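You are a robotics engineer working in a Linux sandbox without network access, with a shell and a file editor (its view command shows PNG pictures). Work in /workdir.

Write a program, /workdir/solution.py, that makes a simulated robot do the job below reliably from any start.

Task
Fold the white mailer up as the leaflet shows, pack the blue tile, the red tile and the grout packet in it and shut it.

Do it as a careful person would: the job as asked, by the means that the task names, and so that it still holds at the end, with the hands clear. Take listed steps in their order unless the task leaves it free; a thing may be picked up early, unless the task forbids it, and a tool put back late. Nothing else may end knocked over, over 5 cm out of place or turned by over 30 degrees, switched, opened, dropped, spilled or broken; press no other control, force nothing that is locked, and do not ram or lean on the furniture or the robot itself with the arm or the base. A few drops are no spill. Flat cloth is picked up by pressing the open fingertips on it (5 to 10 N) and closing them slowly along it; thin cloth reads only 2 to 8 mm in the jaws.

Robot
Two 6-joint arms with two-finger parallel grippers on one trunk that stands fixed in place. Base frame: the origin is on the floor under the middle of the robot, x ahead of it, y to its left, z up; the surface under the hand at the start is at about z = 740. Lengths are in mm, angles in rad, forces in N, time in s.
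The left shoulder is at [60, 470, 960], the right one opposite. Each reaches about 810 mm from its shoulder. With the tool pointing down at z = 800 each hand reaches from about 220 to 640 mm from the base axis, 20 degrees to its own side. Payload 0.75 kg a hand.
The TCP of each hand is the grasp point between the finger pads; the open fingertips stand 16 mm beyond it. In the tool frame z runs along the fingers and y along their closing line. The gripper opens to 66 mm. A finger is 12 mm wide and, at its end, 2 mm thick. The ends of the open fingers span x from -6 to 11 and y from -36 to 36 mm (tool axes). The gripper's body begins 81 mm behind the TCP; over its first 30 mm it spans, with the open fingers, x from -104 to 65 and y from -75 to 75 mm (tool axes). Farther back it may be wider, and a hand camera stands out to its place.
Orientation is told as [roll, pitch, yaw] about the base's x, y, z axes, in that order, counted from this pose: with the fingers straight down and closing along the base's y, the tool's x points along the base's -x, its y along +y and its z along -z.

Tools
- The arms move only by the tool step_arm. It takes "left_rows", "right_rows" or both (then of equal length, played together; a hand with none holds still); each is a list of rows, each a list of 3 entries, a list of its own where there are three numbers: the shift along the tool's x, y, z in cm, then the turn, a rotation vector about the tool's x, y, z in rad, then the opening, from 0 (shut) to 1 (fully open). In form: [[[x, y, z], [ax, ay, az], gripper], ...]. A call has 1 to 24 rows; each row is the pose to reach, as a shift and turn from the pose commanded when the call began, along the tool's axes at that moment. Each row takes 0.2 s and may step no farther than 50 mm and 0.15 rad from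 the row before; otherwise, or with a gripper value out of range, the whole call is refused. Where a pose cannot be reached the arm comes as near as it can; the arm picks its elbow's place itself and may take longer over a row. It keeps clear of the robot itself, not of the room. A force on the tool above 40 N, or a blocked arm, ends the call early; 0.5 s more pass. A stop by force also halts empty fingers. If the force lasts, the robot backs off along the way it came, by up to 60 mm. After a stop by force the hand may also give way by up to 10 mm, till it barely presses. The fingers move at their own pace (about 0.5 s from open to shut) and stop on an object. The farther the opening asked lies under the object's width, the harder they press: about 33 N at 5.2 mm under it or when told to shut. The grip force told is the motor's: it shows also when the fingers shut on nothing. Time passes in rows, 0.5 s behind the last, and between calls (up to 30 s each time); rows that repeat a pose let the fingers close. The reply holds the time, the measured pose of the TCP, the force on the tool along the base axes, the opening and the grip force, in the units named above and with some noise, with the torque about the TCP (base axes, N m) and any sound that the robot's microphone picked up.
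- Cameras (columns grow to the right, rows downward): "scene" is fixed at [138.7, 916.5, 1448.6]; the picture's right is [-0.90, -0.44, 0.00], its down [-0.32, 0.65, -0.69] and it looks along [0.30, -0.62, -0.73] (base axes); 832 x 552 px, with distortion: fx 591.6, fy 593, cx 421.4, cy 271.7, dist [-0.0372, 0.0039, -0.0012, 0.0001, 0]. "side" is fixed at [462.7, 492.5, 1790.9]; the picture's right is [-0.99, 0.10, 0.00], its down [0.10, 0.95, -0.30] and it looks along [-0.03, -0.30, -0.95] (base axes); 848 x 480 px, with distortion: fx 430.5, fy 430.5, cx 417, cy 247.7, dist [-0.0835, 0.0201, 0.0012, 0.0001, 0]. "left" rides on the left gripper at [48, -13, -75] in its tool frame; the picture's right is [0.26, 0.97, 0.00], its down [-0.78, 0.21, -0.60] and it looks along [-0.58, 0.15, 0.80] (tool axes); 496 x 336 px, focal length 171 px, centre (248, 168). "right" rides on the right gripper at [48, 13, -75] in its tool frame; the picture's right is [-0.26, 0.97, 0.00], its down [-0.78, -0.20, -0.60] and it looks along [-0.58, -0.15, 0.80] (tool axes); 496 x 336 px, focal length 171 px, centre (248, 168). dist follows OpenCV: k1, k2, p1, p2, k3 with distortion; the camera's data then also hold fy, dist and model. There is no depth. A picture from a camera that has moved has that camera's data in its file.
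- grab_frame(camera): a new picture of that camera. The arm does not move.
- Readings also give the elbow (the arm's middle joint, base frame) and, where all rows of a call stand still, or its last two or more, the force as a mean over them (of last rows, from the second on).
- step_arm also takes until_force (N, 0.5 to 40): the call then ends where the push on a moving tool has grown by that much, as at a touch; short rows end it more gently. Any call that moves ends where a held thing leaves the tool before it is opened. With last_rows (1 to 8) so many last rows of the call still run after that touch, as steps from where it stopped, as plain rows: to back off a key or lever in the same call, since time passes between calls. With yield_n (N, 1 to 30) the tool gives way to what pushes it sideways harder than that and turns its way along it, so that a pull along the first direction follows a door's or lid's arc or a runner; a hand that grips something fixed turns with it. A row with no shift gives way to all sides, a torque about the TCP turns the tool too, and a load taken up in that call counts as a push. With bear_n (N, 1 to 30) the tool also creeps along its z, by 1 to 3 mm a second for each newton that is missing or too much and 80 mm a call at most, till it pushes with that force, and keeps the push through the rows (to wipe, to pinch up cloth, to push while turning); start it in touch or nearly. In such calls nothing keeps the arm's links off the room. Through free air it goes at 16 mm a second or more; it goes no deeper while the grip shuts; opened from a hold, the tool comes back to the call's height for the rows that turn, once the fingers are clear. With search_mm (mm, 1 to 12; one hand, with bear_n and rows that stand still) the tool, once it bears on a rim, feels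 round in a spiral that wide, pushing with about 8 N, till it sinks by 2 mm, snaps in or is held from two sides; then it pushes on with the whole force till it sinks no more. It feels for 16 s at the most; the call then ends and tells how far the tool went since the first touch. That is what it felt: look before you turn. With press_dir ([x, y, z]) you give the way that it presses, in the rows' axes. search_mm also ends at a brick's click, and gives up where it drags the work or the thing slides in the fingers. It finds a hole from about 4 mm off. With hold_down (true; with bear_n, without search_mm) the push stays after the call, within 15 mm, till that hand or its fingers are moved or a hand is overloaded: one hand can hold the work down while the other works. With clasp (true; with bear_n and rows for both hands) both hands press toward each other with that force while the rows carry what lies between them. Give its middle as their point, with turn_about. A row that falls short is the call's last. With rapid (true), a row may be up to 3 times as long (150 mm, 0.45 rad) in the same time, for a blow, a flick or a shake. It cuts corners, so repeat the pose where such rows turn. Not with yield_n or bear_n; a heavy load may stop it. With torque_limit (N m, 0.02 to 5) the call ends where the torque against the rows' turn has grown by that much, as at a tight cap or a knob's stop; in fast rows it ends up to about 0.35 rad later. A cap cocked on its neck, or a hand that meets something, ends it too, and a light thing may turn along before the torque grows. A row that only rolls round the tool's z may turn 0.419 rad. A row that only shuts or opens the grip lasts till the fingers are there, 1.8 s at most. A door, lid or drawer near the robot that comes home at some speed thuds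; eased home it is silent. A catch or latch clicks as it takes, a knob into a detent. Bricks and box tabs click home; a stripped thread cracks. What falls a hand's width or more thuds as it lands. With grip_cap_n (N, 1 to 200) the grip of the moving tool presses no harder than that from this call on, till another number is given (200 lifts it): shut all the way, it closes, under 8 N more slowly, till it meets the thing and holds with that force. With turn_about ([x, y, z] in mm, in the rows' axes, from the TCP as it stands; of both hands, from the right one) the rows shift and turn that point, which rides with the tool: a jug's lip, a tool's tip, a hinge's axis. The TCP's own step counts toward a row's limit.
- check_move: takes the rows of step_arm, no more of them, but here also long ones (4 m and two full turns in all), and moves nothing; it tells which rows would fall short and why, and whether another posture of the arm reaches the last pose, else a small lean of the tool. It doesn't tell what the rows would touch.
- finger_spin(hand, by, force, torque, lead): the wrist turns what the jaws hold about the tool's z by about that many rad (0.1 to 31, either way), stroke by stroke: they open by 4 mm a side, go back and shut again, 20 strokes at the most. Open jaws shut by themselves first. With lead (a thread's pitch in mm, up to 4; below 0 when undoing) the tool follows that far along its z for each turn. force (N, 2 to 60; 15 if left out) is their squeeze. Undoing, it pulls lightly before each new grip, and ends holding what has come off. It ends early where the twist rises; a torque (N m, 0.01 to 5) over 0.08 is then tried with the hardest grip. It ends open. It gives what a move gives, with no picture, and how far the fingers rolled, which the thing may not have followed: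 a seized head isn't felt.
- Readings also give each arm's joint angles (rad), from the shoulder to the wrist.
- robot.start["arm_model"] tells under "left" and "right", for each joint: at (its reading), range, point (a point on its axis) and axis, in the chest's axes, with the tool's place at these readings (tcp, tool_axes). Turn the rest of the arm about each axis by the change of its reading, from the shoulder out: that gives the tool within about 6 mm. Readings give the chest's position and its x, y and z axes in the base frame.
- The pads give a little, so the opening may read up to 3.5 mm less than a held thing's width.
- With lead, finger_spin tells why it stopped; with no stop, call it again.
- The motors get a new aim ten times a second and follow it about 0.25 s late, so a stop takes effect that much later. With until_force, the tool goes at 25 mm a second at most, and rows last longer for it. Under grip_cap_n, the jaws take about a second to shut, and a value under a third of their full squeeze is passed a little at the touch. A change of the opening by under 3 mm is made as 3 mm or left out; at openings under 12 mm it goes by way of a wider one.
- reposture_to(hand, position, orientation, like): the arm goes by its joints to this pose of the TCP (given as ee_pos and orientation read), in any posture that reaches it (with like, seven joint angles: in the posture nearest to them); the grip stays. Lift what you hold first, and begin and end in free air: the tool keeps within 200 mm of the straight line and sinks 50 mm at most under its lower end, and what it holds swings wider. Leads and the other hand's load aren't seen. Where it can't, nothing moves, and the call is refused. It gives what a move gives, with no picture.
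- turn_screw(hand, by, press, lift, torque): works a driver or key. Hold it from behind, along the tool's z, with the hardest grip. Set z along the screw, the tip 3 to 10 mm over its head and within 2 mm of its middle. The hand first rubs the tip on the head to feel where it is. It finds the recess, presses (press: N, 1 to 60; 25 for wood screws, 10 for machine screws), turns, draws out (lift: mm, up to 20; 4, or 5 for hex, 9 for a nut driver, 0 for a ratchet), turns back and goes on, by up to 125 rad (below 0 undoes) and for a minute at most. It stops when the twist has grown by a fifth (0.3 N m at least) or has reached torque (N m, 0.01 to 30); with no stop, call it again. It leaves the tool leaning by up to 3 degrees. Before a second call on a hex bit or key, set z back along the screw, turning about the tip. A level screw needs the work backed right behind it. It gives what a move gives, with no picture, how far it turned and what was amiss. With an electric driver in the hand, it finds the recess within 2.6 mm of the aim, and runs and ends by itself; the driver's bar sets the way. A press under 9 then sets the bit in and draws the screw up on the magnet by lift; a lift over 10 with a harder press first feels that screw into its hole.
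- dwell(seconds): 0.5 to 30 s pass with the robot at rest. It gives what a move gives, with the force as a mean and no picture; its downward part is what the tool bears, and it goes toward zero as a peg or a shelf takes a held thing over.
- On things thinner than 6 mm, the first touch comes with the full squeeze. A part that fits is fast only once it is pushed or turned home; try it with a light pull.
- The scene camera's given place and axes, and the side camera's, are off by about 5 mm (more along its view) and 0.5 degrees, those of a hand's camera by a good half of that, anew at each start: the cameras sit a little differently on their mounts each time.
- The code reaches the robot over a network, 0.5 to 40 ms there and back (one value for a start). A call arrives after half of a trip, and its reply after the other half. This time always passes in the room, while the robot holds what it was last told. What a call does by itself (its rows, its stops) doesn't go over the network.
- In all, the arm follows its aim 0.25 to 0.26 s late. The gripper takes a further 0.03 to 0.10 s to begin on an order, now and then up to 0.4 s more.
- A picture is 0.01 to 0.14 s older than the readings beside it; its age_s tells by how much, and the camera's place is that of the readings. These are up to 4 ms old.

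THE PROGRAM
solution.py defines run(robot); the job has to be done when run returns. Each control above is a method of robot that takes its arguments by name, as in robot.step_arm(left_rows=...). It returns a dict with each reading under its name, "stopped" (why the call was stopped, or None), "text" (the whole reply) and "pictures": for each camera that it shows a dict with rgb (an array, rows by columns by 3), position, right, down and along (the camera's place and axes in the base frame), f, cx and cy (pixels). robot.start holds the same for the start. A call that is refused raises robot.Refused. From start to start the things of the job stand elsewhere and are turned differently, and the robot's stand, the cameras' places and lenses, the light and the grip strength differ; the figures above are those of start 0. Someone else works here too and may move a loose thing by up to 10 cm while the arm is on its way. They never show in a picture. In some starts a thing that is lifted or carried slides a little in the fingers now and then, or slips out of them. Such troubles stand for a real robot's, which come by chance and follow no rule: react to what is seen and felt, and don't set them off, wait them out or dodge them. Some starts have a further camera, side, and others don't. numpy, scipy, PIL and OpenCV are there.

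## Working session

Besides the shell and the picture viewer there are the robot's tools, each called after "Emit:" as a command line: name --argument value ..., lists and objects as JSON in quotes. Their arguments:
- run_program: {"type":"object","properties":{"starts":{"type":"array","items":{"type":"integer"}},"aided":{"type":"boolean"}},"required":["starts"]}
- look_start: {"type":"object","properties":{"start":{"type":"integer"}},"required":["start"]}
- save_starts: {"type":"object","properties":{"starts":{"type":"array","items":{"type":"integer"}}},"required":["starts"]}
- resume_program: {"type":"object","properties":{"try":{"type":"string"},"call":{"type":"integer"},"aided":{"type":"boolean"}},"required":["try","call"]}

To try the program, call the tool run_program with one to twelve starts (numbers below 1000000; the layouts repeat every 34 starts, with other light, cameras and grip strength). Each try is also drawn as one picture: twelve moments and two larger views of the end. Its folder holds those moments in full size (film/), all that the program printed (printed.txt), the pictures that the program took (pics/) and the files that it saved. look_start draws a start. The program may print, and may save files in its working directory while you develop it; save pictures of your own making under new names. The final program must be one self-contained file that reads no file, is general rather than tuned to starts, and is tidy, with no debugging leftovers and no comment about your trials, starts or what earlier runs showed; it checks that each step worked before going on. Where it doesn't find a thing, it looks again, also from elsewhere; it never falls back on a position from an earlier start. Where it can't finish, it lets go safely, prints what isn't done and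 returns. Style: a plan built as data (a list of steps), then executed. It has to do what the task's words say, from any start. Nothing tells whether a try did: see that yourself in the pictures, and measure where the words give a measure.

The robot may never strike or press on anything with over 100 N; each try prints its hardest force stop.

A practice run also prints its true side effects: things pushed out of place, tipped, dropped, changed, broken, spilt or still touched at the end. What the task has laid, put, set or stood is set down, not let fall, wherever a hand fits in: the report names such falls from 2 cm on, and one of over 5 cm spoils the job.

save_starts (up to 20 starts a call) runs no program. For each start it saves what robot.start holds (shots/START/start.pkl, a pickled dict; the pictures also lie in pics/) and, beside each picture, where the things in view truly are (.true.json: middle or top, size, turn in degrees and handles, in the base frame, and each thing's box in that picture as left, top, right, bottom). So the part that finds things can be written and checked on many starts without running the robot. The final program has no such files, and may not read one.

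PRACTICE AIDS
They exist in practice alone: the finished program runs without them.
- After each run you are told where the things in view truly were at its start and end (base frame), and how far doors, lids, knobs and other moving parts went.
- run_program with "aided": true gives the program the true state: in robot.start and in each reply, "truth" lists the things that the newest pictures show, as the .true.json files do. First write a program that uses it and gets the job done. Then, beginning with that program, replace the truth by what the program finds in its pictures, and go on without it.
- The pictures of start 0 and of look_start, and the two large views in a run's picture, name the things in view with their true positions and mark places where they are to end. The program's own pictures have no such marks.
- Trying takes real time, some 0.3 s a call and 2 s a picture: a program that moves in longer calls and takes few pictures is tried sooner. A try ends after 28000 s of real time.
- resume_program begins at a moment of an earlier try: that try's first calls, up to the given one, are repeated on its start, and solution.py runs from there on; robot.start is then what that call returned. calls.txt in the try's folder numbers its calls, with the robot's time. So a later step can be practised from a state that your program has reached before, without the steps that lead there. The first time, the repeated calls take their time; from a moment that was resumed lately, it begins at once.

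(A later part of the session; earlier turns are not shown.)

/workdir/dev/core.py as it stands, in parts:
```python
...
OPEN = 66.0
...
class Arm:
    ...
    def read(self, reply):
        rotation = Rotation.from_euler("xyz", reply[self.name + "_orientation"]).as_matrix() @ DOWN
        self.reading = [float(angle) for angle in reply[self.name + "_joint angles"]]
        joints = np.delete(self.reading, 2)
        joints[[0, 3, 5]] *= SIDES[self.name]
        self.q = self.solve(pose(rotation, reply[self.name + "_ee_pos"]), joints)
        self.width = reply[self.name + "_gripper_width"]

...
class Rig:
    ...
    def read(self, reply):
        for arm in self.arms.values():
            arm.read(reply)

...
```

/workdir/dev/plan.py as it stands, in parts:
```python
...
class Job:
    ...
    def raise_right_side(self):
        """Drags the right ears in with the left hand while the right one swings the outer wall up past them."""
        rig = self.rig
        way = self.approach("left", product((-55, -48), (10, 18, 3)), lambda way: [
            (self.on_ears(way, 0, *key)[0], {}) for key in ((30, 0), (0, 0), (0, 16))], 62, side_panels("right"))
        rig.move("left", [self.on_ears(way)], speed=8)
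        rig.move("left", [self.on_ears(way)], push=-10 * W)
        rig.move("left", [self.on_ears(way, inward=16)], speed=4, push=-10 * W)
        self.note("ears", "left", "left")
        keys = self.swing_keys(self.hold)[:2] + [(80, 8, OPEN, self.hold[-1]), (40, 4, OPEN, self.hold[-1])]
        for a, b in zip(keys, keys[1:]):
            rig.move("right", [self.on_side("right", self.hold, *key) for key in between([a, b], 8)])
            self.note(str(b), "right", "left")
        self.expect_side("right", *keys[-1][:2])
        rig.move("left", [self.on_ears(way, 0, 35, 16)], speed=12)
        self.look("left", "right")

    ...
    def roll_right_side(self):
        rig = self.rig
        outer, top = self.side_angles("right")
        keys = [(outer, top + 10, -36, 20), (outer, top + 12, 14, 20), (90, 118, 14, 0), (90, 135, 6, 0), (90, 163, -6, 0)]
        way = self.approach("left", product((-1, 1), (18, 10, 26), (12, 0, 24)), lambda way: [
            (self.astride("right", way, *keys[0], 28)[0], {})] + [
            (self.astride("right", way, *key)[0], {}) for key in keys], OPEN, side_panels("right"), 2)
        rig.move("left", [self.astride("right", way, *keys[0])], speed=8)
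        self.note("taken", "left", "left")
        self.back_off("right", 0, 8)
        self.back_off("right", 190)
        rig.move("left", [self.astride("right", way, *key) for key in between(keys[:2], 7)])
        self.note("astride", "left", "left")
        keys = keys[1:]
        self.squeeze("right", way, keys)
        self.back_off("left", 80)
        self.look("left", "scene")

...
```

```bash
cd /workdir; sed -n 430,900p dev/core.py
```

```text
def dot_blank():
    """Points spread over the flat blank, and their panels."""
    grid = np.mgrid[-240:241:15, -135:316:15].reshape(2, -1).T
    grid = grid[panel_at(grid) >= 0]
    return np.r_[MARK_POINT[::2, :2], grid], np.r_[MARK_PANEL[::2], panel_at(grid)]


DOT_POINT, DOT_PANEL = dot_blank()


def card_cloud(panels, without=()):
    """Points spread over the mailer, but for some of its panels."""
    keep = ~np.isin(DOT_PANEL, [NAMES.index(name) for name in without])
    frames = np.array([panels[name] for name in NAMES])[DOT_PANEL[keep]]
    return np.einsum("nij,nj->ni", frames[:, :3, :2], DOT_POINT[keep]) + frames[:, :3, 3]


def cast(frames, eye, targets):
    """Where the rays from the eye meet each panel, as a share of the way to their targets."""
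    origin = np.einsum("pji,pj->pi", frames[:, :3, :3], eye - frames[:, :3, 3])[:, None]
    rays = (targets - eye) @ frames[:, :3, :3]
    share = -origin[..., 2] / np.where(np.abs(rays[..., 2]) < 1e-9, 1e-9, rays[..., 2])
    hit = panel_at(origin[..., :2] + share[..., None] * rays[..., :2]) == np.arange(len(frames))[:, None]
    return np.where(hit & (share > 0), share, np.inf)


def visible_marks(view, camera, panels):
    """The marks that a view shows: index, place, pixel, normal in the picture, kind of edge and weight."""
    picture, eye = view.picture, camera[:3, 3]
    frames = np.array([panels[name] for name in NAMES])
    axes = frames[MARK_PANEL, :3, :3]
    points, tangents, outward = (np.einsum("nij,nj->ni", axes, v) for v in (MARK_POINT, MARK_TANGENT, MARK_OUTWARD))
    points = points + frames[MARK_PANEL, :3, 3]
    distance = np.linalg.norm(points - eye, axis=1)
    rays = (points - eye) / distance[:, None]
    points -= CARD / 2 * axes[:, :, 2] * np.sign(dot(axes[:, :, 2], rays))[:, None]
    aside = np.cross(tangents, rays)
    pixels = project(picture, camera, points)
    index = np.nonzero((rays @ camera[:3, 2] > 0.35) & in_frame(picture, pixels) & (dot(aside, aside) > 0.06))[0]
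    index = index[~view.hidden[pixels[index, 1].round().astype(int), pixels[index, 0].round().astype(int)]]
    points, pixels, distance, sort = points[index], pixels[index], distance[index], MARK_SORT[index]
    aside = unit(aside[index]) * np.where(dot(aside, outward)[index] < 0, -1, 1)[:, None]
    keep = np.ones(len(index), bool)
    for k in (-1, 0, 1):
        shares = cast(frames, eye, points + k * aside * np.maximum(2.5 * distance / picture["f"], 2.5)[:, None])
        shares[MARK_PANEL[index], np.arange(len(index))] = np.inf
        behind = (shares.min(0) - 1) * distance
        keep &= behind > (-9 if k else -2.5)
    backdrop = np.abs(dot(frames[shares.argmin(0), :3, 2], axes[index, :, 2]))
    flatness = np.array([0] + [panels[name][:3, 2] @ panels[PANELS[name][0]][:3, 2] for name in CREASES])
    on_card = (sort == CUT) & np.isfinite(behind)
    keep &= ~(on_card & (behind < 12) & (backdrop > 0.9)) & ~((sort == FOLD) & (flatness[MARK_PANEL[index]] > 0.85))
    kinds = np.where(sort == SLOT, GROOVE, np.where(on_card | (sort == FOLD), STEP, FALLING))
    along = project(picture, camera, points + tangents[index]) - pixels
    normals = unit(along)[:, ::-1] * [1, -1]
    normals *= np.sign(dot(project(picture, camera, points + aside) - pixels, normals))[:, None]
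    weights = np.minimum(1.25 * np.linalg.norm(along, axis=1), 1)
    return tuple(a[keep] for a in (index, points, pixels, normals, kinds, weights))


class View:
    """A picture, with the joint angles of the arm that took it and what the robot hides in it."""

    def __init__(self, name, picture, q, hidden):
        self.name, self.picture, self.q, self.hidden = name, picture, q, hidden
        self.grey = cv2.GaussianBlur(picture["rgb"][:, :, 1:].mean(2).astype(np.float32), (0, 0), 0.6)


class Belief:
    """A Gaussian estimate of the mailer's place and creases, and of the arms' and cameras' errors."""

    PARTS = {"left": slice(22, 46), "right": slice(46, 70), "scene": slice(70, 76), "side": slice(76, 82)}

    def __init__(self, arms):
        self.arms = arms
        self.mean = np.zeros(82)
        self.mean[2] = TABLE
        fixed_camera = np.r_[[6] * 3, [0.6 * DEG] * 3]
        self.cov = np.diag(np.r_[[0.02] * 3, [1e-4] * 19, ARM_SPREAD, ARM_SPREAD, fixed_camera, fixed_camera] ** 2)
        self.seen = self.matched = np.zeros(len(NAMES))

    def base(self, mean=None):
        x = self.mean if mean is None else mean
        return pose(turn([x[3], x[4], 0]) @ about_z(x[5]), x[:3])

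    def angles(self, mean=None):
        return dict(zip(CREASES, (self.mean if mean is None else mean)[6:22] / DEG))

    def panels(self, mean=None):
        return unfold(self.base(mean), self.angles(mean))

    def errors(self, hand):
        return self.mean[self.PARTS[hand]]

    def reset(self, index, value, spread):
        if value is not None:
            self.mean[index] = value
        self.cov[index, :] = self.cov[:, index] = 0
        self.cov[index, index] = spread ** 2

    def expect(self, crease, angle=None, spread=5.0):
        self.reset(6 + CREASES.index(crease), None if angle is None else angle * DEG, spread * DEG)

    def spread(self, crease):
        return np.sqrt(np.diag(self.cov)[6 + CREASES.index(crease)]) / DEG

    def shake(self, shift, degrees):
        """Allows for the mailer having slid over the table."""
        self.cov[[0, 1, 5], [0, 1, 5]] += np.array([shift, shift, degrees * DEG]) ** 2

    def camera(self, view, mean=None, wobble=np.zeros(6)):
        """A view's true camera pose, and the point that its errors turn about."""
        errors = (self.mean if mean is None else mean)[self.PARTS[view.name]]
        if view.q is None:
            centre = view.picture["position"]
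            return nudge(errors + wobble, centre) @ camera_pose(view.picture), centre
        arm = self.arms[view.name]
        tool = arm.true_pose(view.q, errors)
        return nudge(wobble, place(tool, TIP)) @ tool @ arm.mount, place(tool, TIP)

    def fit(self, views, reaches=(10, 7, 5, 3.5, 2.5, 2.5), learn=False, guess=None, wobble=1.0):
        """Updates the estimate from the mailer's edges in some views; with learn, the errors too."""
        free = np.r_[np.arange(82 if learn else 22), 82 + np.arange(6 * len(views))]
        prior = np.r_[self.mean, np.zeros(6 * len(views))]
        cov = np.diag(np.r_[np.zeros(82), np.tile([0.4] * 3 + [0.15 * DEG] * 3, len(views)) * wobble] ** 2)
        cov[:82, :82] = self.cov
        information = np.linalg.inv(cov[np.ix_(free, free)])
        x = prior.copy()
        if guess is not None:
            x[:len(guess)] = guess
        for reach in reaches:
            panels = self.panels(x)
            pivots = np.array([place(panels[name], [*PANELS[name][1], 0]) for name in CREASES])
            axes = np.array([panels[name][:3, :2] @ PANELS[name][2] for name in CREASES])
            found = []
            for k, view in enumerate(views):
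                own = slice(82 + 6 * k, 88 + 6 * k)
                camera, centre = self.camera(view, x, x[own])
                index, points, pixels, normals, kinds, density = visible_marks(view, camera, panels)
                if not len(index):
                    continue
                offsets, weights = edge_candidates(view.grey, pixels, normals, kinds, reach)
                slope = np.stack([dot(project(view.picture, camera, points + 0.1 * e) - pixels, normals) * 10
                                  for e in np.eye(3)], 1)
                jacobian = np.zeros((len(index), len(x)))
                jacobian[:, :6] = np.c_[slope, np.cross(points - x[:3], slope)]
                jacobian[:, 6:22] = (np.cross(points, slope) @ axes.T - slope @ np.cross(axes, pivots).T) \
                    * CARRIED_BY[MARK_PANEL[index]]
                jacobian[:, own] = -np.c_[slope, np.cross(points - centre, slope)]
                jacobian[:, self.PARTS[view.name]] = jacobian[:, own] @ (
                    np.eye(6) if view.q is None else self.arms[view.name].error_jacobian(view.q))
                found.append((jacobian[:, free], offsets, weights * density[:, None], MARK_PANEL[index]))
            if not found:
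                self.seen = self.matched = np.zeros(len(NAMES))
                return 0.0
            jacobian, offsets, weights, owners = map(np.concatenate, zip(*found))
            step, normal, good = robust_step(jacobian, offsets, weights, information,
                                             information @ (prior - x)[free], reach)
            x[free] += step
        count = 82 if learn else 22
        self.mean, self.wobble = x[:82], x[82:].reshape(-1, 6)
        self.cov[:count, :] = self.cov[:, :count] = 0
        self.cov[:count, :count] = np.linalg.inv(normal)[:count, :count]
        self.seen = np.bincount(owners, minlength=len(NAMES))
        self.matched = np.bincount(owners[good], minlength=len(NAMES))
        return good.mean()


# ------------------------------------------------------------------- robot


class Failure(Exception):
    """A step could not be done."""


class Slip(Failure):
    """What a hand held has left its fingers."""


class Rig:
    """The robot, moved by where its fingertips truly are."""

    def __init__(self, robot):
        self.robot = robot
        self.arms = {name: Arm(name, robot.start) for name in ("left", "right")}
        self.fixed = [name for name in ("scene", "side") if name in robot.start["pictures"]]
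        self.belief = Belief(self.arms)

    def read(self, reply):
        for arm in self.arms.values():
            arm.read(reply)

    def tool(self, hand):
        return self.arms[hand].true_pose(self.arms[hand].q, self.belief.errors(hand))

    def aimed(self, hand):
        return self.arms[hand].true_pose(self.arms[hand].aim, self.belief.errors(hand))

    def anchor(self, hand, command=None):
        """Commands an absolute pose (else one just above the present), so that the command is known exactly."""
        arm = self.arms[hand]
        if command is None:
            command = pose(None, [0, 0, 6]) @ arm.forward(arm.q)
            arm.aim = arm.solve(command, arm.q)
        arm.command = command
        self.read(self.robot.reposture_to(
            hand=hand, position=command[:3, 3].tolist(), like=arm.reading,
            orientation=Rotation.from_matrix(command[:3, :3] @ DOWN).as_euler("xyz").tolist()))

    def solids(self, hand):
        """Convex solids that hold the hand and its arm."""
        arm, tool = self.arms[hand], self.tool(hand)
        parts = []
        for side in (1, -1):
            cuts = finger_cuts(arm.width, side)
            parts += [place(tool, np.r_[a, b]) for a, b in zip(cuts, cuts[1:])]
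        body = [place(tool, CUBE * half + centre) for centre, half in BODY]
        joints = arm.links(arm.q)[1]
        return parts, body + [np.r_[CUBE * 38 + a, CUBE * 38 + b] for a, b in zip(joints[1:3], joints[2:4])]

    def cloud(self, hand):
        """Points spread over a hand and its arm."""
        fingers, body = self.solids(hand)
        shares = np.linspace(0, 1, 5)[:, None, None, None]
        return np.unique(np.concatenate(fingers + [(shares * c + (1 - shares) * c[:, None]).reshape(-1, 3)
                                                   for c in body]).round(), axis=0)

    def gap(self, hand, q, opening, points):
        """The least distance of an arm from some points, from the table and from the robot's stand."""
        if (q < LOWER).any() or (q > UPPER).any():
            return -np.inf
        arm = self.arms[hand]
        tool = arm.true_pose(q, self.belief.errors(hand))
        centres, halves = hand_boxes(opening)
        corners = centres[:, None] + CUBE * halves[:, None]
        corners = place(tool, np.concatenate([corners, corners * [1, -1, 1]], 1))
        elbow, wrist = arm.links(q)[1][2:4]
        hull = np.r_[corners.reshape(-1, 3), np.linspace(elbow, wrist, 9) - [30, 0, 30]]
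        gaps = [corners[-len(BODY):, :, 2].min() + 8 - TABLE, corners[..., 2].min() + 20 - TABLE,
                np.maximum(hull[:, 0] - STAND_FRONT, hull[:, 2] - STAND_TOP).min()]
        share = np.clip((points - elbow) @ (wrist - elbow) / FOREARM ** 2, 0, 1)[:, None]
        gaps.append(np.linalg.norm(points - elbow - share * (wrist - elbow), axis=1).min(initial=np.inf) - 40)
        local = place(inverse(tool), points)
        local[:, 1] = np.abs(local[:, 1])
        local = local[(np.abs(local - [-25, 0, -100]) < [150, 140, 175]).all(1)]
        outside = np.abs(local[:, None] - centres) - halves
        gaps.append((np.linalg.norm(np.maximum(outside, 0), axis=2) + np.minimum(outside.max(2), 0)).min(initial=60))
        return min(gaps)

    def view(self, name):
        picture = self.robot.grab_frame(camera=name)["pictures"][name]
        view = View(name, picture, self.arms[name].q.copy() if name in self.arms else None, None)
        solids = []
        for hand in self.arms:
            fingers, body = self.solids(hand)
            solids += fingers if hand == name else fingers + body
        view.hidden = hull_mask(picture, self.belief.camera(view)[0], solids, 5)
        return view

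    def line(self, hand, targets, speed=30.0, point=TIP):
        """Rows of joint angles and opening that lead straight through (pose, opening) targets."""
        arm, errors = self.arms[hand], self.belief.errors(hand)
        rows, start, q, opening = [], self.aimed(hand), arm.aim, arm.opening
        for target, wanted in targets:
            opening = opening if wanted is None else wanted
            count = max(np.linalg.norm(place(target, point) - place(start, point)) / speed,
                        np.linalg.norm(turn_of(start[:3, :3].T @ target[:3, :3])) / min(0.13, speed / 60), 0.5)
            for share in np.linspace(0, 1, int(np.ceil(count)) + 1)[1:]:
                q = arm.follow(blend(start, target, share, point), errors, q)
                rows.append((q, opening))
            start = target
        return rows

    def play(self, plans, push=None, carrying=False, **options):
        """Runs rows of joint angles, commanding past them by what the joints will fall short."""
        length = max(map(len, plans.values()))
        self.heard = ""
        commands = {hand: [] for hand in plans}
        last = {hand: self.arms[hand].solve(self.arms[hand].command, self.arms[hand].aim) for hand in plans}
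        for k in range(length):
            goals, pieces = {}, 1
            for hand, rows in plans.items():
                arm = self.arms[hand]
                q, arm.opening = rows[min(k, len(rows) - 1)]
                if (q < LOWER).any() or (q > UPPER).any():
                    raise Failure(f"the {hand} arm cannot reach that far")
                arm.heading = np.clip(arm.heading + (q - arm.aim) / 0.001, -1, 1)
                arm.trim *= np.exp(-np.abs(q - arm.aim) / 0.1)
                arm.aim = q
                goals[hand] = q + arm.shortfall(q, arm.heading) + arm.trim
                if push and hand in push:
                    goals[hand] = goals[hand] + 1e-3 * np.asarray(push[hand]) @ arm.jacobian(q)[:3] / STIFFNESS
                step = inverse(arm.forward(last[hand])) @ arm.forward(goals[hand])
                pieces = max(pieces, np.linalg.norm(step[:3, 3]) / 45, np.linalg.norm(turn_of(step[:3, :3])) / 0.14,
                             np.abs(goals[hand] - last[hand]).max() / 0.2)
            for hand, goal in goals.items():
                arm = self.arms[hand]
                commands[hand] += [(arm.forward(q), arm.opening)
                                   for q in np.linspace(last[hand], goal, int(np.ceil(pieces)) + 1)[1:]]
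            last = goals
        while any(commands.values()):
            self.send(commands, carrying, options)
        for arm in map(self.arms.get, plans):
            arm.aim = arm.solve(arm.forward(arm.aim), arm.q)

    def send(self, commands, carrying, options):
        """Makes one call of the commands that are left, and strikes off those that were done."""
        rows, done = {}, 24
        for hand, queue in commands.items():
            arm = self.arms[hand]
            steps = [(inverse(arm.command) @ command, opening) for command, opening in queue[:done]]
            rows[hand + "_rows"] = [[(step[:3, 3] / 10).tolist(), turn_of(step[:3, :3]).tolist(),
                                     float(np.clip(opening / OPEN, 0, 1))] for step, opening in steps]
        reply = self.robot.step_arm(**rows, **options)
        self.read(reply)
        self.heard += reply["text"]
        reason = reply["stopped"] or ("out of reach" if "out of reach" in reply["text"] else "")
        slipped = re.search(r"row (\d+).*left the tool", reason)
        done = int(slipped[1]) if slipped else done
        for hand, queue in commands.items():
            self.arms[hand].command = queue[:done][-1][0]
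            del queue[:done - bool(slipped)]
        if reason:
            harmless = slipped and not carrying
            for hand in sorted(self.arms, key=commands.__contains__):
                self.anchor(hand, self.arms[hand].command if harmless or hand not in commands else None)
            if not harmless:
                raise (Slip if slipped else Failure)(reason)

    def move(self, hand, targets, opening=None, speed=30.0, point=TIP, rest=0, push=None, **options):
        if isinstance(targets, np.ndarray):
            targets = [targets]
        rows = self.line(hand, [t if isinstance(t, tuple) else (t, opening) for t in targets], speed, point)
        self.play({hand: rows + rows[-1:] * rest}, None if push is None else {hand: push}, **options)

    def postures(self, hand, path):
        """Rows of joint angles along some poses, for each way of turning the wrist that gets through."""
        arm, errors = self.arms[hand], self.belief.errors(hand)
        poses, stops = path[:1], [0]
        for a, b in zip(path, path[1:]):
            count = int(max(np.linalg.norm(turn_of(a[:3, :3].T @ b[:3, :3])) / 0.12,
                            np.linalg.norm(a[:3, 3] - b[:3, 3]) / 15)) + 1
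            poses = poses + [blend(a, b, share, TIP) for share in np.linspace(0, 1, count + 1)[1:]]
            stops.append(len(poses) - 1)
        first = arm.solve(poses[0], arm.aim)
        for q in sorted((first, first * [1, 1, 1, 1, -1, 1] - np.pi * np.sign(first) * [0, 0, 0, 1, 0, 1]),
                        key=lambda q: abs(q[3]) > 2.1):
            q = arm.joints_for(poses[0], errors, q)
            rows = np.array([q := arm.follow(target, errors, q) for target in poses])
            if ((rows > LOWER + 0.04) & (rows < UPPER - 0.04)).all() and (rows[:, 2] > ELBOW_SET + 0.15).all() \
                    and (np.abs(np.diff(rows, axis=0)) < 0.8).all() and abs(rows[0, 4]) > 0.1:
                yield rows[stops]

    def routes(self, hand, target, goal):
        """Ways to a pose as rows of joint angles, from the most direct to the highest."""
        arm, errors = self.arms[hand], self.belief.errors(hand)

        def rise(frame, q, height, back):
            rows = [q]
            for lift in np.arange(20, height - place(frame, TIP)[2] + 20, 20):
                raised = pose(None, [*(-back * min(lift, 100) * frame[:2, 2]), lift]) @ frame
                wrist = place(raised, [0, 0, -HAND]) - arm.shoulder
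                spare = np.sqrt(max(UPPER_ARM + FOREARM - 15, 0) ** 2 - wrist[2] ** 2) - np.hypot(*wrist[:2])
                raised[:2, 3] += unit(wrist[:2]) * min(spare, 0)
                rows.append(arm.follow(raised, errors, rows[-1]))
            return rows

        for height, back in product(TABLE + np.array([0, 80, 130, 180, 230, 290, 350]), (0, 1.5)):
            up, down = rise(self.aimed(hand), arm.aim, height, back), rise(target, goal, height, back)[::-1]
            count = int(np.abs((down[0] - up[-1]) * [1.6, 1.6, 1.3, 1, 1, 1]).max() / 0.1) + 1
            yield up[1:] + list(np.linspace(up[-1], down[0], count + 1)[1:]) + down[1:]

    def travel(self, hand, target, opening=None, points=np.zeros((0, 3)), rest=0, then=()):
        """Takes a hand to a pose, clear of some points and of the other arm, and ready for further poses."""
        arm = self.arms[hand]
        opening = arm.opening if opening is None else opening
        points = np.r_[points, self.cloud(OTHER[hand])]
        posture = next(self.postures(hand, [target, *then]), None)
        if posture is None:
            raise Failure(f"the {hand} arm cannot reach that far")
        ends = [(q, self.gap(hand, q, opening, points)) for q in (arm.aim, posture[0])]
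        if ends[1][1] < 0:
            raise Failure(f"the {hand} hand has no room there")
        for rows in self.routes(hand, target, posture[0]):
            if all(self.gap(hand, q, opening, points) >= min([18] + [gap - 2 + 20 * np.abs(q - end).max()
                                                                     for end, gap in ends]) for q in rows):
                return self.play({hand: [(q, opening) for q in rows + rows[-1:] * rest]})
        raise Failure(f"the {hand} hand finds no clear way")

    def grip(self, hand, opening, **options):
        self.play({hand: [(self.arms[hand].aim, opening)]}, **options)

    def miss(self, hand, point=TIP):
        return place(self.aimed(hand), point) - place(self.tool(hand), point)

    def settle(self, hand, tolerance=0.8, tries=3):
        """Trims the command, in free air, until the fingertips are where they were aimed."""
        arm = self.arms[hand]
        for _ in range(tries):
            if np.linalg.norm(self.miss(hand)) < tolerance:
                return
            error = arm.aim - arm.q
            arm.heading = np.where(np.abs(error) > 0.0015, np.sign(error), arm.heading)
            arm.trim += 0.8 * error
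            self.grip(hand, arm.opening)


def hand_pose(base, position, pointing, closing, point=TIP):
    """The tool's pose from where a point of it lies, where it points and its y axis, all in a frame."""
    z = unit(pointing)
    y = unit(closing - z * np.dot(closing, z))
    rotation = np.c_[np.cross(y, z), y, z]
    return base @ pose(rotation, position - rotation @ point)
```

```bash
cd /workdir; cat dev/exp.py; cat dev/common.py; cat dev/harness.py; cat dev/dry.py; cat last
```

```text
from common import *
def run(robot): session(robot,main)
def main(H,rig,at):
    if rig is None: rig=calibrate(H); at='cal'
    J=rig.__dict__.setdefault('job',Aided(rig)); b=rig.belief
    P=[('cal',),('hold',J.hold_blank),('lfe',J.fold_ear,'left','front'),('lbe',J.fold_ear,'left','back'),('rbe',J.fold_ear,'right','back'),('rfe',J.fold_ear,'right','front'),
       ('f1',J.raise_wall,'front',55),('b1',J.raise_wall,'back',70),('lside',J.crease_left_side),('front',J.swing_flap,'front',HEIGHT,(-35,-55),94,True),('hfront',J.hold_front),('back',J.raise_wall,'back',91),('hback',J.hold_back),('lid',J.lay_lid_back),('lroll',J.roll_left_side),('free',J.leave_ears),
       ('rtake',J.take_right_side),('rraise',J.raise_right_side),('rswing',J.swing_right_side),('rroll',J.roll_right_side)]
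    for n,f,*a in P[[p[0] for p in P].index(at)+1:]: f(*a); mark(rig,n)
from harness import *
import harness
def lean(tilt,az): return np.array([np.sin(tilt*DEG)*np.cos(az*DEG),np.sin(tilt*DEG)*np.sin(az*DEG),-np.cos(tilt*DEG)])
def tool_at(p,tilt,az,spin):
    R=turn(np.array([np.sin(az*DEG),-np.cos(az*DEG),0])*tilt*DEG)@about_z(spin*DEG)@DOWN; return pose(R,p-R@TIP)
def calibrate(H):
    rig=Rig(H); b=rig.belief
    for h in rig.arms: rig.anchor(h)
    m=H.th['white mailer']; b.reset(0,m['centre'][0],.5); b.reset(1,m['centre'][1],.5); b.reset(5,m['yaw']*DEG,.3*DEG); B=b.base()
    for hand,other,park,spots in (('left','right',[300,-250,1000],[((0,0,150),0,0,0),((0,120,90),20,180,80),((80,0,70),35,-90,-60),((-120,30,60),35,90,60),((0,-20,60),35,180,-130),((-150,0,50),45,-90,-90),((0,60,60),10,0,20)]),
                           ('right','left',[350,620,1000],[((200,0,150),30,60,60),((170,0,80),45,70,120),((170,0,80),45,40,0),((200,0,50),40,90,70)])):
        rig.travel(other,pose(DOWN,park)); views=[]
        for p,t,a,s in spots:
            rig.travel(hand,tool_at(place(B,p),t,a,s),rest=2); views.append(rig.view(hand))
        arm=rig.arms[hand]; m0=arm.mount; arm.mount=seat_camera(m0,[v.picture for v in views],arm.width); say('mount',arm.mount[:3,3]-m0[:3,3],turn_of(arm.mount[:3,:3]@m0[:3,:3].T)/DEG)
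        say([int(100*b.fit([v],(24,16,12,8,6,4,3,2.5),True)) for v in views],b.errors(hand)[:3],b.errors(hand)[3:12]/DEG)
    rig.travel('right',pose(DOWN,[300,-250,1000]))
    say([round(b.fit([rig.view(c)],(16,12,8,6,4,3,2.5),True),2) for c in rig.fixed]); rig.move('left',pose(DOWN,[380,420,900]),speed=40); est(rig); mark(rig,'cal')
    return rig

def sync(H,rig,look='left'):
    b=rig.belief; m=H.th['white mailer']; b.reset(0,m['centre'][0],1.5); b.reset(1,m['centre'][1],1.5); b.reset(5,m['yaw']*DEG,.7*DEG)
    for k,v in H.angles(False).items(): b.expect(k,v,.3)
    if look: b.fit([rig.view(look)],(5,3,2.5))
def on_panel(b,name,uv,pointing,sign=1,point=TIP,w=0,**ang):
    a=b.angles(); a.update({k.replace('_',' '):v for k,v in ang.items()})
    return hand_pose(unfold(b.base(),a)[name],[*uv,w],pointing,np.array([0,0,sign*1.]),point)
def along(b,name,uv,d,sign=1,point=TIP,w=0,**ang):
    """tool on a panel, pointing as near to d (box frame) as the panel's plane allows"""
    a=b.angles(); a.update({k.replace('_',' '):v for k,v in ang.items()})
    F=unfold(b.base(),a)[name]; p=(b.base()[:3,:3]@np.array(d,float))@F[:3,:3]; p[2]=0
    return hand_pose(F,[*uv,w],p,np.array([0,0,sign*1.]),point)
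import plan
from plan import *
class Aided(Job):
    def look(self,*cams):
        H=harness.H; rig=self.rig; b=self.belief
        if H.rb.__class__.__name__=='Mock': return
        vs=[]; A={}
        for c in cams: vs.append(snap(rig,c,'look')); A.update(H.angles())
        m=H.th['white mailer']; b.reset(0,m['centre'][0],1.); b.reset(1,m['centre'][1],1.); b.reset(5,m['yaw']*DEG,.5*DEG)
        for k,v in A.items(): b.expect(k,v,.3)
        b.fit(vs,(4,3,2.5)); say('look (%d/%d)'%(b.matched.sum(),b.seen.sum()),truth())
    def note(self,tag,hand='left',cam=None):
        if cam: snap(self.rig,cam,tag)
        st(self.rig,tag,hand)
    def chosen(self,best): say('chose %.0f'%best[0],best[1])
    def weighed(self,hand,option,rows,opening,clouds):
        import os
        if os.environ.get('W') and rows is None:
            q=np.array([0,0,1.5,0,1.5,0]); Q=np.array([q:=self.rig.arms[hand].joints_for(t,self.belief.errors(hand),q) for t in clouds]); print(option,'no posture',Q[:,2].min().round(2),Q[:,3],Q[:,4],Q[:,5])
        elif os.environ.get('W'):
            g=np.array([self.rig.gap(hand,q,opening,c) for q,c in zip(rows,clouds)]); k=g.argmin(); P=clouds[k]
            if g.min()>float(os.environ['W']):
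                p=P[np.argmin([self.rig.gap(hand,rows[k],opening,p[None]) for p in P])]; T=self.rig.arms[hand].true_pose(rows[k],self.belief.errors(hand))
                print(option,g.round(),place(inverse(self.belief.base()),p).round(),place(inverse(T),p).round())
import pickle,glob,copy,traceback,time
from core import *
import core
np.set_printoptions(precision=1,suppress=True,linewidth=200)
LONG={'front wall':'front','back wall':'back','lid':'lid','tuck flap':'tuck'}
for s in SIDES: LONG.update({f'{s} outer wall':f'{s} outer',f'{s} wall top':f'{s} rim',f'{s} inner wall':f'{s} inner',f'{s} lid wing':f'{s} wing',f'{s} front ear':f'{s} front ear',f'{s} back ear':f'{s} back ear'})
def short(n): return ''.join(w[0] for w in n.split()) if ' ' in n else n[:1].upper()
def fmt(a,lo=.5): return ' '.join(f'{short(k)}={a[k]:.0f}' for k in CREASES if k in a and abs(a[k])>lo)
class Proxy:
    """counts calls and remembers the truth of practice runs"""
    def __init__(s,robot):
        s.rb=robot; s.start=robot.start; s.Refused=robot.Refused; s.n=0; s.th={}; s.f=open('log.txt','w'); s.log=[]; s.marks={}; s.r=robot.start; s.note(s.r); s.t0=time.time()
    def note(s,r): s.fresh={t['name']:t for t in r.get('truth',[])}; s.th.update(s.fresh)
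    def p(s,*a): print(*a,file=s.f,flush=True)
    def __getattr__(s,name):
        if name.startswith('_'): raise AttributeError(name)
        def call(**k):
            r=getattr(s.rb,name)(**k); s.n+=1; s.note(r)
            if name!='grab_frame' and 'left_ee_pos' in r: s.r=r
            for l in r['text'].split('\n'):
                if not l.startswith(('left_','right_','chest','time_s','taken','left joints','right joints','stops so')): s.p('  >',s.n,l)
            return r
        return call
    def angles(s,fresh=True): return {LONG[n[13:]]:t['now'] for n,t in (s.fresh if fresh else s.th).items() if n[13:] in LONG}
H=None
def say(*a): H.p(H.n,*a)
def truth():
    m=H.th.get('white mailer')
    return '' if m is None else '| T %d %d %d %d t%d '%(*m['centre'],m['yaw'],m['tilt'])+fmt(H.angles())
def st(rig,tag='',hand='left',point=TIP):
    B=rig.belief.base()
    say(tag,'at',place(inverse(B),place(rig.tool(hand),point)),'miss',rig.miss(hand,point)@B[:3,:3],'g',rig.arms[hand].width,'F',(np.array(H.r[hand+'_wrist_force'])@B[:3,:3]).round().astype(int),truth())
def est(rig,tag=''):
    b=rig.belief; say(tag,'E %.0f %.0f %.1f'%(*b.mean[:2],b.mean[5]/DEG),fmt(b.angles()),'(%d/%d)'%(b.matched.sum(),b.seen.sum()),truth())
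def keep(rig,v,tag=''):
    H.log.append(dict(n=H.n,tag=tag,cam=v.name,pic=v.picture,q=v.q,hidden=np.packbits(v.hidden),C=rig.belief.camera(v)[0],mean=rig.belief.mean.copy(),th=dict(H.th),fresh=list(H.fresh),tools={h:(rig.tool(h),rig.arms[h].width) for h in rig.arms})); return v
def snap(rig,cam,tag=''): return keep(rig,rig.view(cam),tag)
def mark(rig,name):
    r=rig.robot; rig.robot=None; H.marks[name]=(H.n,H.r['time_s'],pickle.dumps(rig),dict(H.th)); rig.robot=r; say('MARK',name,'t=%.0f real %.0f'%(H.r['time_s'],time.time()-H.t0))
def resumed(robot):
    """the saved state that belongs to the moment this run resumes from"""
    if robot.start['time_s']<.5: return None,None
    best=None
    for f in sorted(glob.glob('/workdir/runs/*/marks.pkl')):
        for name,(n,t,blob,th) in pickle.load(open(f,'rb')).items():
            if abs(t-robot.start['time_s'])<3:
                try: rig=pickle.loads(blob)
                except Exception: continue
                d=sum(np.linalg.norm(a.forward(a.q)[:3,3]-robot.start[h+'_ee_pos']) for h,a in rig.arms.items())+abs(t-robot.start['time_s'])*3
                if best is None or d<=best[0]: best=(d,name,n,rig,th,f)
    d,name,H.n,rig,th,f=best; H.th={**th,**H.th}; rig.robot=H; say('resumed',f[14:-10],name,round(d,1)); rig.read(robot.start); return rig,name
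def session(robot,main):
    global H
    H=Proxy(robot)
    try: main(H,*resumed(robot))
    except Exception as e: H.p('  File "',' < '.join(f'{f.name}:{f.lineno}' for f in traceback.extract_tb(e.__traceback__)[:0:-1]),repr(e))
    finally:
        pickle.dump(H.log,open('log.pkl','wb')); pickle.dump(H.marks,open('marks.pkl','wb'))
def overlay(e,mean=None,sc=1.,C=None):
    p=e['pic']; im=cv2.resize(p['rgb'][:,:,::-1],None,fx=sc,fy=sc,interpolation=cv2.INTER_CUBIC); b=Belief(None)
    i,X,px,n,kind,w=visible_marks(viewof(e),e['C'] if C is None else C,b.panels(e['mean'] if mean is None else mean))
    for q,k in zip(px,kind): cv2.circle(im,tuple(int(a) for a in ((q+.5)*sc-.5)*16),16,[(0,0,255),(0,200,0),(0,255,255)][k],-1,cv2.LINE_AA,4)
    return im
def viewof(e):
    s=e['pic']['rgb'].shape[:2]; return View(e['cam'],e['pic'],e['q'],np.unpackbits(e['hidden'])[:s[0]*s[1]].reshape(s)>0)
def tile(ims,cols,name='a'):
    ims=ims+[ims[0]*0]*(-len(ims)%cols); cv2.imwrite(f'/workdir/view/{name}.png',np.vstack([np.hstack(ims[i:i+cols]) for i in range(0,len(ims),cols)]))
def load(run,what='log'): return pickle.load(open(glob.glob(f'/workdir/runs/{run:03d}_*')[0]+f'/{what}.pkl','rb'))
"""kinematic stand-in for the robot: catches reach and code errors"""
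import sys,os,json; sys.path.insert(0,'/workdir/dev')
from harness import *
class Mock:
    class Refused(Exception): pass
    def __init__(s,n):
        s.start=pickle.load(open(f'/workdir/shots/{n}/start.pkl','rb')); th={}
        for f in glob.glob(f'/workdir/shots/{n}/pics/*.true.json'):
            for t in json.load(open(f))['things']: th[t['name']]=t
        s.start['truth']=list(th.values()); s.r=dict(s.start,text=''); s.C={}; s.A={h:Arm(h,s.start) for h in SIDES}; s.q={h:s.A[h].q for h in SIDES}
    def put(s,h,M,near=None):
        s.q[h]=s.A[h].solve(M,s.q[h] if near is None else near); j=s.q[h].copy(); j[[0,3,5]]*=SIDES[h]; s.r[h+'_joint angles']=np.insert(j,2,0)
        s.C[h]=M; s.r[h+'_ee_pos']=list(M[:3,3]); s.r[h+'_orientation']=list(Rotation.from_matrix(M[:3,:3]@DOWN).as_euler('xyz'))
    def reposture_to(s,hand,position,orientation,**k): s.put(hand,pose(Rotation.from_euler('xyz',orientation).as_matrix()@DOWN,position)); return dict(s.r)
    def step_arm(s,**k):
        for h in ('left','right'):
            if h+'_rows' in k:
                C=s.C[h]
                for a in k[h+'_rows']: s.put(h,C@pose(turn(a[1]),np.array(a[0])*10))
                s.r[h+'_gripper_width']=max(a[2]*66,5.5); n=len(k[h+'_rows'])
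        s.r['time_s']+=.5+.2*n; return dict(s.r)
    def dwell(s,seconds): return dict(s.r)
    def grab_frame(s,camera): p=s.start['pictures'][camera]; return dict(s.r,pictures={camera:dict(p,rgb=p['rgb']*0)})
def watch():
    play=Rig.play
    def checked(self,plans,*a,**k):
        import inspect
        for h,rows in plans.items():
            P=self.cloud(OTHER[h]); fr=[f for f in inspect.stack() if f.filename.endswith(('plan.py','exp.py'))][0]
            g=min(self.gap(h,q,o,P) for q,o in rows); arm=self.arms[h]
            low=min(place(arm.true_pose(q,self.belief.errors(h)),(BODY[:,None,0]+CUBE*BODY[:,None,1]).reshape(-1,3))[:,2].min() for q,o in rows)-TABLE
            Q=np.array([arm.aim]+[q for q,o in rows]); jump=np.abs(np.diff(Q,axis=0)).max()
            if g<5 or low<3 or jump>.4: print(f'  ! {fr.function}:{fr.lineno} {h} gap {g:.0f} body {low:.0f} jump {jump:.2f}',Q.min(0),Q.max(0))
        return play(self,plans,*a,**k)
    Rig.play=checked
    travel=Rig.travel
    def told(self,hand,target,opening=None,points=np.zeros((0,3)),rest=0,then=()):
        then=list(then)
        try: return travel(self,hand,target,opening,points,rest,then)
        except Failure:
            arm=self.arms[hand]; o=arm.opening if opening is None else opening; Bi=inverse(self.belief.base())
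            for tag,q in [('from',arm.aim)]+[('to',arm.joints_for(t,self.belief.errors(hand),np.array([0,0,1.5,0,1.5,0]))) for t in [target]+then[-1:]]:
                P=np.r_[points,self.cloud(OTHER[hand])]; g=[self.gap(hand,q,o,p[None]) for p in P[::2]]; p=P[::2][np.argmin(g)]; T=arm.true_pose(q,self.belief.errors(hand))
                print(tag,q,'tip',place(Bi@T,TIP),'gap %.0f none %.0f'%(min(g),self.gap(hand,q,o,P[:0])),'box',place(Bi,p),'tool',place(inverse(T),p))
            raise
    Rig.travel=told
if __name__=='__main__':
    watch()
    os.makedirs('/tmp/dry',exist_ok=True); os.chdir('/tmp/dry'); import exp
    m=Mock(int(sys.argv[1]))
    if len(sys.argv)>2:
        n,t,blob,th=load(int(sys.argv[2]),'marks')[sys.argv[3]]; rig=pickle.loads(blob); print('call',n)
        for h,a in rig.arms.items(): m.put(h,a.forward(a.q),a.q); m.C[h]=a.command
        m.r['time_s']=t; m.r['truth']=list(th.values()); m.start=dict(m.r)
    exp.run(m); L=open('log.txt').read(); print(L[L.find('File "')-2:] if 'File "' in L else 'dry ok t=%.0f'%m.r['time_s'])
#!/bin/bash
d=$(ls -d /workdir/runs/* | tail -1); date +%H:%M; cat $d/log.txt | cut -c1-220 | tail -${N:-60}; python3 /workdir/dev/sheet.py - "$@"
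```

```bash
cd /workdir/dev; W=-10 python3 dry.py 5 48 free 2>&1 | cut -c1-200 | tail -60; cat /tmp/dry/log.txt | grep chose
```

```text
call 215
(1, 192, -36, 15, 50) [40. 18. 36. 60. 39. 24. 13. 15.] [ 91. -60.  69.] [ 25. -43.   6.]
(1, 192, -36, 15, 56) [40. 18. 36. 60. 39. 22. 12. 14.] [ 91. -60.  69.] [ 24. -43.   2.]
(1, 192, -36, 15, 62) [32. 10. 28. 60. 39. 22. 11. 13.] [ 91. -60.  69.] [ 52.  95. 107.]
(1, 192, -36, 0, 50) [41. 19. 37. 60. 41. 26. 17. 18.] [ 91. -60.  69.] [ 27. -43.  12.]
(1, 192, -36, 0, 56) [41. 19. 37. 60. 41. 26. 16. 17.] [ 91. -60.  69.] [ 27. -43.  10.]
(1, 192, -36, 0, 62) [36. 14. 32. 60. 40. 25. 15. 17.] [ 91. -60.  69.] [ 27.  95. 117.]
(-1, 192, -36, 15, 50) [11.  5.  8. 26. 32. 22.  9. 12.] [ 91. -60.  69.] [ -39. -113.   79.]
(-1, 192, -36, 15, 56) [ 4.  5.  8. 27. 35. 19.  8. 11.] [ 91. -60.  69.] [-49. -95. 118.]
(-1, 192, -36, 15, 62) [ 4.  5.  7. 27. 32. 19.  7. 10.] [ 91. -60.  69.] [-52. -83. 130.]
(-1, 192, -36, 0, 50) [41. 19. 37. 48. 41. 25. 14. 15.] [ 91. -60.  69.] [-21.  43.  12.]
(-1, 192, -36, 0, 56) [40. 19. 37. 48. 40. 24. 13. 14.] [ 91. -60.  69.] [-21.  43.  10.]
(-1, 192, -36, 0, 62) [36. 14. 32. 48. 40. 23. 12. 13.] [ 91. -60.  69.] [-21.  42.   7.]
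(-55, 10) [28.  2.  2.] [ 70. -60.  69.] [ 28. -57. -37.]
(-55, 18) [22. -2.  0.] [ 80. -60.  69.] [ 24. -56. -38.]
(-55, 3) [25.  6.  4.] [ 49. -60.  69.] [ 29. -59. -32.]
(-48, 10) [27.  5.  4.] [ 60. -60.  69.] [ 27. -58. -31.]
(-48, 18) [21. -0.  1.] [ 80. -60.  69.] [ 26. -56. -37.]
(-48, 3) [28.  7.  8.] [ 80. -60.  69.] [ 22. -60. -18.]
  ! raise_right_side:417 right gap -0 body 101 jump 0.09 [ 0.9  0.7  1.2  1.   0.5 -0. ] [1.  0.8 1.5 1.2 0.5 0.3]
  ! raise_right_side:417 right gap -0 body 88 jump 0.08 [ 0.9  0.7  1.2  1.   0.5 -0.2] [1.  0.8 1.5 1.4 0.5 0.3]
(-1, -12) [42. 12. 12.] [-88.  76.  88.] [-37. -88. -70.]
(-1, -22) [39. 11. 11.] [-70. -60.  69.] [-19.  38. -51.]
(1, -12) [43. -4. 14.] [ 34. -25. 107.] [-79. -13. -89.]
(1, -22) [39. -4. 11.] [ 34. -35. 107.] [-79. -13. -89.]
(-1, 18, 12) [ 4. -5. 22. 19. 19. 14.] [ 95.  -7. 139.] [ 11. -51. -25.]
(-1, 18, 24) [-2. -5. 33. 28. 23. 12.] [ 95.  -7. 139.] [ -7. -51. -25.]
(-1, 10, 12) [ 0. -4. 26. 24. 25. 20.] [ 95.  -7. 139.] [  3. -50. -24.]
(-1, 10, 0) [ 7.  3. -2. -2. -4. -5.] [ 90. 123. 141.] [-110.  -14.  -95.]
(-1, 10, 24) [-0. -4. 36. 31. 26. 15.] [100. -11. 117.] [ -2. -42.  -4.]
(-1, 26, 12) [10.  1. 20. 15. 13.  9.] [ 95.  -7. 139.] [ 19. -52. -26.]
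(-1, 26, 24) [-1. -6. 27. 26. 20.  9.] [ 89. -11. 131.] [  7. -44. -26.]
(1, 18, 12) no posture 1.5 [2.1 2.  0.4 0.4 0.3 0.1] [-0.5 -0.5  1.1  1.1  0.9  0.6] [0.4 0.6 2.1 2.1 2.1 2.3]
(1, 18, 0) no posture 1.33 [-0.8 -0.9 -2.9 -2.9 -3.   3.1] [ 0.8  0.7 -1.2 -1.2 -1.  -0.8] [-3.  -2.9 -0.9 -0.9 -0.8 -0.6]
(1, 18, 24) [-2. -5. 36. 36. 32. 23.] [ 95.  -7. 139.] [ 13.  51. -25.]
(1, 10, 12) no posture 1.53 [2.1 2.  0.4 0.4 0.3 0.1] [-0.5 -0.5  1.1  1.   0.9  0.6] [0.4 0.6 2.1 2.1 2.1 2.3]
(1, 10, 0) no posture 1.37 [-0.9 -0.9 -2.9 -2.9 -3.   3.1] [ 0.8  0.7 -1.2 -1.2 -1.  -0.8] [-3.  -2.9 -0.9 -0.9 -0.8 -0.6]
(1, 10, 24) [-0. -4. 33. 30. 24. 19.] [100. -11. 117.] [ 8. 42. -4.]
(1, 26, 12) no posture 1.47 [2.1 2.  0.4 0.4 0.3 0.1] [-0.5 -0.5  1.1  1.1  0.9  0.6] [0.4 0.5 2.1 2.1 2.2 2.3]
(1, 26, 0) no posture 1.3 [-0.8 -0.9 -2.9 -2.9 -3.   3.1] [ 0.8  0.8 -1.2 -1.2 -1.1 -0.8] [-3.  -2.9 -0.8 -0.8 -0.8 -0.6]
(1, 26, 24) no posture 1.61 [1.7 1.5 0.6 0.6 0.6 0.6] [-0.3 -0.3  1.   0.9  0.7  0.4] [1.  1.2 1.8 1.8 1.8 1.9]
  ! roll_right_side:450 left gap 1 body 104 jump 0.03 [-0.6  0.3  2.  -1.1  0.5  0.4] [-0.5  0.4  2.  -1.   0.6  0.5]
  ! back_off:111 right gap 1 body 80 jump 0.03 [1.  0.9 1.1 1.  0.5 0.3] [1.  0.9 1.1 1.  0.5 0.3]
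dry ok t=465
215 chose 17 (1, 192, -36, 0, 50)
224 chose 7 (-48, 3)
237 chose 12 (-1, -12)
246 chose 1 (-1, 26, 12)
```

```bash
cd /workdir/dev; python3 - <<'E'
s=open('plan.py').read()
s=s.replace("[(80, 8, OPEN, self.hold[-1]), (40, 4,","[(72, 8, OPEN, self.hold[-1]), (42, 4,")
s=s.replace("keys = [(outer, top + 10, -36, 20),","keys = [(outer, top + 10, -36, 20),")
s=s.replace("product((-1, 1), (18, 10, 26), (12, 0, 24))","product((-1, 1), (18, 10, 26), (12, 6, 0))")
open('plan.py','w').write(s)
E
python3 dry.py 5 48 free 2>&1 | cut -c1-200 | tail -60; cat /tmp/dry/log.txt | grep chose
```

```text
call 215
  ! roll_right_side:450 left gap 1 body 104 jump 0.03 [-0.6  0.3  2.  -1.1  0.5  0.4] [-0.5  0.4  2.  -1.   0.6  0.5]
  ! back_off:111 right gap 1 body 80 jump 0.03 [1.  0.9 1.1 1.  0.5 0.3] [1.  0.9 1.1 1.  0.5 0.3]
dry ok t=464
215 chose 17 (1, 192, -36, 0, 50)
224 chose 7 (-48, 3)
237 chose 12 (-1, -12)
246 chose 1 (-1, 26, 12)
```

Emit:
resume_program --try "048_start5" --call 215 --aided true

```text
start 5: the program ran to its end; ended at 440 s after 39 calls; force stops 0; side effects: none; picture: runs/049_start5/film.png
truly, at the start (base frame, mm): white mailer middle [388.0, 224.0, 741.0], turned -92.0 degrees; blue tile middle [483.0, -228.0, 757.0], turned -29.0 degrees; white mailer inside top [392.0, 223.0, 742.0], turned -92.0 degrees; red tile middle [528.0, -156.0, 757.0], turned -29.0 degrees; grout packet middle [572.0, -84.0, 758.0], turned -34.0 degrees; sample board middle [528.0, -156.0, 744.0], turned -31.0 degrees; white mailer right inner wall middle [380.0, 22.0, 741.0], turned to 0.0 degrees (shut 90.0, open 0.0); white mailer right front ear middle [290.0, 106.0, 741.0], turned to -0.0 degrees (shut 90.0, open 0.0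); white mailer front wall middle [293.0, 227.0, 741.0], turned to 0.0 degrees (shut 90.0, open 0.0); white mailer right outer wall middle [383.0, 94.0, 741.0], turned to 0.0 degrees (shut 90.0, open 0.0); white mailer right wall top middle [381.0, 57.0, 741.0], turned to 0.0 degrees (shut 90.0, open 0.0); white mailer right back ear middle [477.0, 99.0, 741.0], turned to 0.0 degrees (shut 90.0, open 0.0); white mailer back wall middle [483.0, 220.0, 741.0], turned to -0.0 degrees (shut 90.0, open 0.0); white mailer left front ear middle [299.0, 348.0, 741.0], turned to -0.0 degrees (shut 90.0, open 0.0); white mailer left outer wall middle [392.0, 353.0, 741.0], turned to -0.0 degrees (shut 90.0, open 0.0); white mailer left wall top middle [394.0, 390.0, 741.0], turned to 0.0 degrees (shut 90.0, open 0.0)
truly, at the end (base frame, mm): white mailer middle [387.0, 235.0, 741.0], turned -76.0 degrees; blue tile middle [483.0, -228.0, 757.0], turned -29.0 degrees; white mailer inside top [391.0, 236.0, 742.0], turned -76.0 degrees; red tile middle [528.0, -156.0, 757.0], turned -29.0 degrees; grout packet middle [572.0, -84.0, 758.0], turned -34.0 degrees; white mailer right front ear middle [379.0, 129.0, 773.0], turned to 74.4 degrees (shut 90.0, open 0.0); white mailer left wall top middle [364.0, 326.0, 809.0], turned to 87.5 degrees (shut 90.0, open 0.0); white mailer left inner wall middle [365.0, 323.0, 776.0], turned to 92.8 degrees (shut 90.0, open 0.0); white mailer left outer wall middle [363.0, 328.0, 775.0], turned to 89.6 degrees (shut 90.0, open 0.0); white mailer right back ear middle [446.0, 146.0, 773.0], turned to 74.4 degrees (shut 90.0, open 0.0); white mailer left back ear middle [396.0, 334.0, 773.0], turned to 89.6 degrees (shut 90.0, open 0.0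); white mailer front wall middle [328.0, 220.0, 775.0], turned to 90.1 degrees (shut 90.0, open 0.0); white mailer right outer wall middle [420.0, 109.0, 741.0], turned to 0.5 degrees (shut 90.0, open 0.0); white mailer back wall middle [446.0, 250.0, 775.0], turned to 90.9 degrees (shut 90.0, open 0.0); white mailer right wall top middle [429.0, 74.0, 742.0], turned to 1.1 degrees (shut 90.0, open 0.0); white mailer lid middle [483.0, 259.0, 855.0], turned to -41.3 degrees (shut 90.0, open 0.0)
truly, parts that move: white mailer right inner wall turns from 90 (shut) to 0 (open) degrees: 0 at the start, 0 to 8.8 on the way, 1.2 at the end; white mailer right front ear turns from 90 (shut) to 0 (open) degrees: -0 at the start, -0 to 98.1 on the way, 74.4 at the end; white mailer front wall turns from 90 (shut) to 0 (open) degrees: 0 at the start, 0 to 91.1 on the way, 90.1 at the end; white mailer right outer wall turns from 90 (shut) to 0 (open) degrees: 0 at the start, 0 to 6.1 on the way, 0.5 at the end; white mailer right wall top turns from 90 (shut) to 0 (open) degrees: 0 at the start, 0 to 9.6 on the way, 1.1 at the end; white mailer right back ear turns from 90 (shut) to 0 (open) degrees: 0 at the start, 0 to 114.7 on the way, 74.4 at the end; white mailer back wall turns from 90 (shut) to 0 (open) degrees: -0 at the start, -0 to 91.2 on the way, 90.9 at the end; white mailer left front ear turns from 90 (shut) to 0 (open) degrees: -0 at the start, -0 to 90 on the way, 89.6 at the end
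```

```bash
cd /workdir; N=70 ./last 5 .6 | cut -c1-190
```

```text
15:00
215 resumed 048_start5 free 1.0
215 chose 17 (1, 192, -36, 0, 50)
218 look (218/231) | T 389 226 741 -93 t0 F=91 B=91 rr=1 rfe=74 lo=90 lr=88 li=92 lbe=90
221 tilted at [-96.4  -0.6  18.7] miss [-1.3  0.4  0.1] g 5.5 F [ 3  7 -5] | T 388 226 753 -93 t7 F=91 B=91 L=-42 rr=1 rfe=74 lo=90 lr=87 li=94
227 look (79/403) | T 370 225 772 -82 t31 F=90 B=90 rr=1 ri=1 rfe=74 rbe=74 lo=90 lr=88 li=93 lfe=90
227 MARK rtake t=404 real 20
227 chose 8 (-48, 3)
230 look (17/115) | T 369 225 766 -81 t24 F=90 B=90 L=-42 rr=1 ri=1 rfe=74 rbe=74 lr=88 li=93
234 ears at [97.2 -4.1 50.9] miss [ 3.4  5.2 10.3] g 65.1 F [ 5  4 -2] | T 387 234 741 -76 t0 F=90 B=91 L=-41 rr=1 ri=1 rfe=74 rbe=89 lr=88 li=93
236 (50, 8, 66.0, 50) at [134.9 -35.7 101.4] miss [-0.7 -0.3  0.1] g 65.9 F [ 7 -8  2] | T 387 235 741 -76 t0 F=90 B=91 L=-41 rr=1 ri=1 rfe=74 rbe=90 lr=88 li=93
238 (72, 8, 66.0, 50) at [102.2 -35.8 117.8] miss [-0.6 -0.2  0.6] g 65.9 F [ 9 -9  1] | T 387 235 741 -76 t0 F=90 B=91 L=-41 rr=1 ri=1 rfe=74 rbe=90 lr=88 li=93
240 (42, 4, 66.0, 50) at [146.3 -35.1  91.9] miss [-0.9 -0.9 -0.7] g 65.9 F [-8 12 -6] | T 387 235 741 -76 t0 F=90 B=91 L=-41 rr=1 ri=1 rfe=74 rbe=90 lr=88 li=93
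243 look (360/415) | T 387 235 741 -76 t0 F=90 B=91 L=-41 rr=1 ri=1 rfe=74 rbe=74 lr=88 li=93
243 MARK rraise t=422 real 45
243 chose 12 (-1, -12)
246 look (112/145) | T 387 235 741 -76 t0 F=90 B=91 L=-41 rr=1 ri=1 rfe=74 lo=90 lr=88 li=93
249 pinned at [-48.8 -12.4   2. ] miss [0.8 0.4 0. ] g 0.0 F [ 0 -1  8] | T 387 235 741 -76 t0 F=90 B=91 rr=1 ri=1 rfe=74 rbe=74 lo=90 lr=88 li=93 lbe=90
251 over at [ 67.4 -37.1  71.7] miss [0.7 1.1 0.5] g 0.0 F [ 2 -1  4] | T 387 235 741 -76 t0 F=90 B=91 rr=1 rfe=74 rbe=74 lo=90 lr=88 li=93 lbe=90
254 look (355/441) | T 387 235 741 -76 t0 F=90 B=91 L=-41 rr=1 rfe=74 rbe=74 lo=90 lr=88 li=93 lbe=90
254 MARK rswing t=440 real 61
254 chose 0 None
  File " roomiest:90 < approach:98 < roll_right_side:447 < main:9 Failure('the left hand has no room to work')
```

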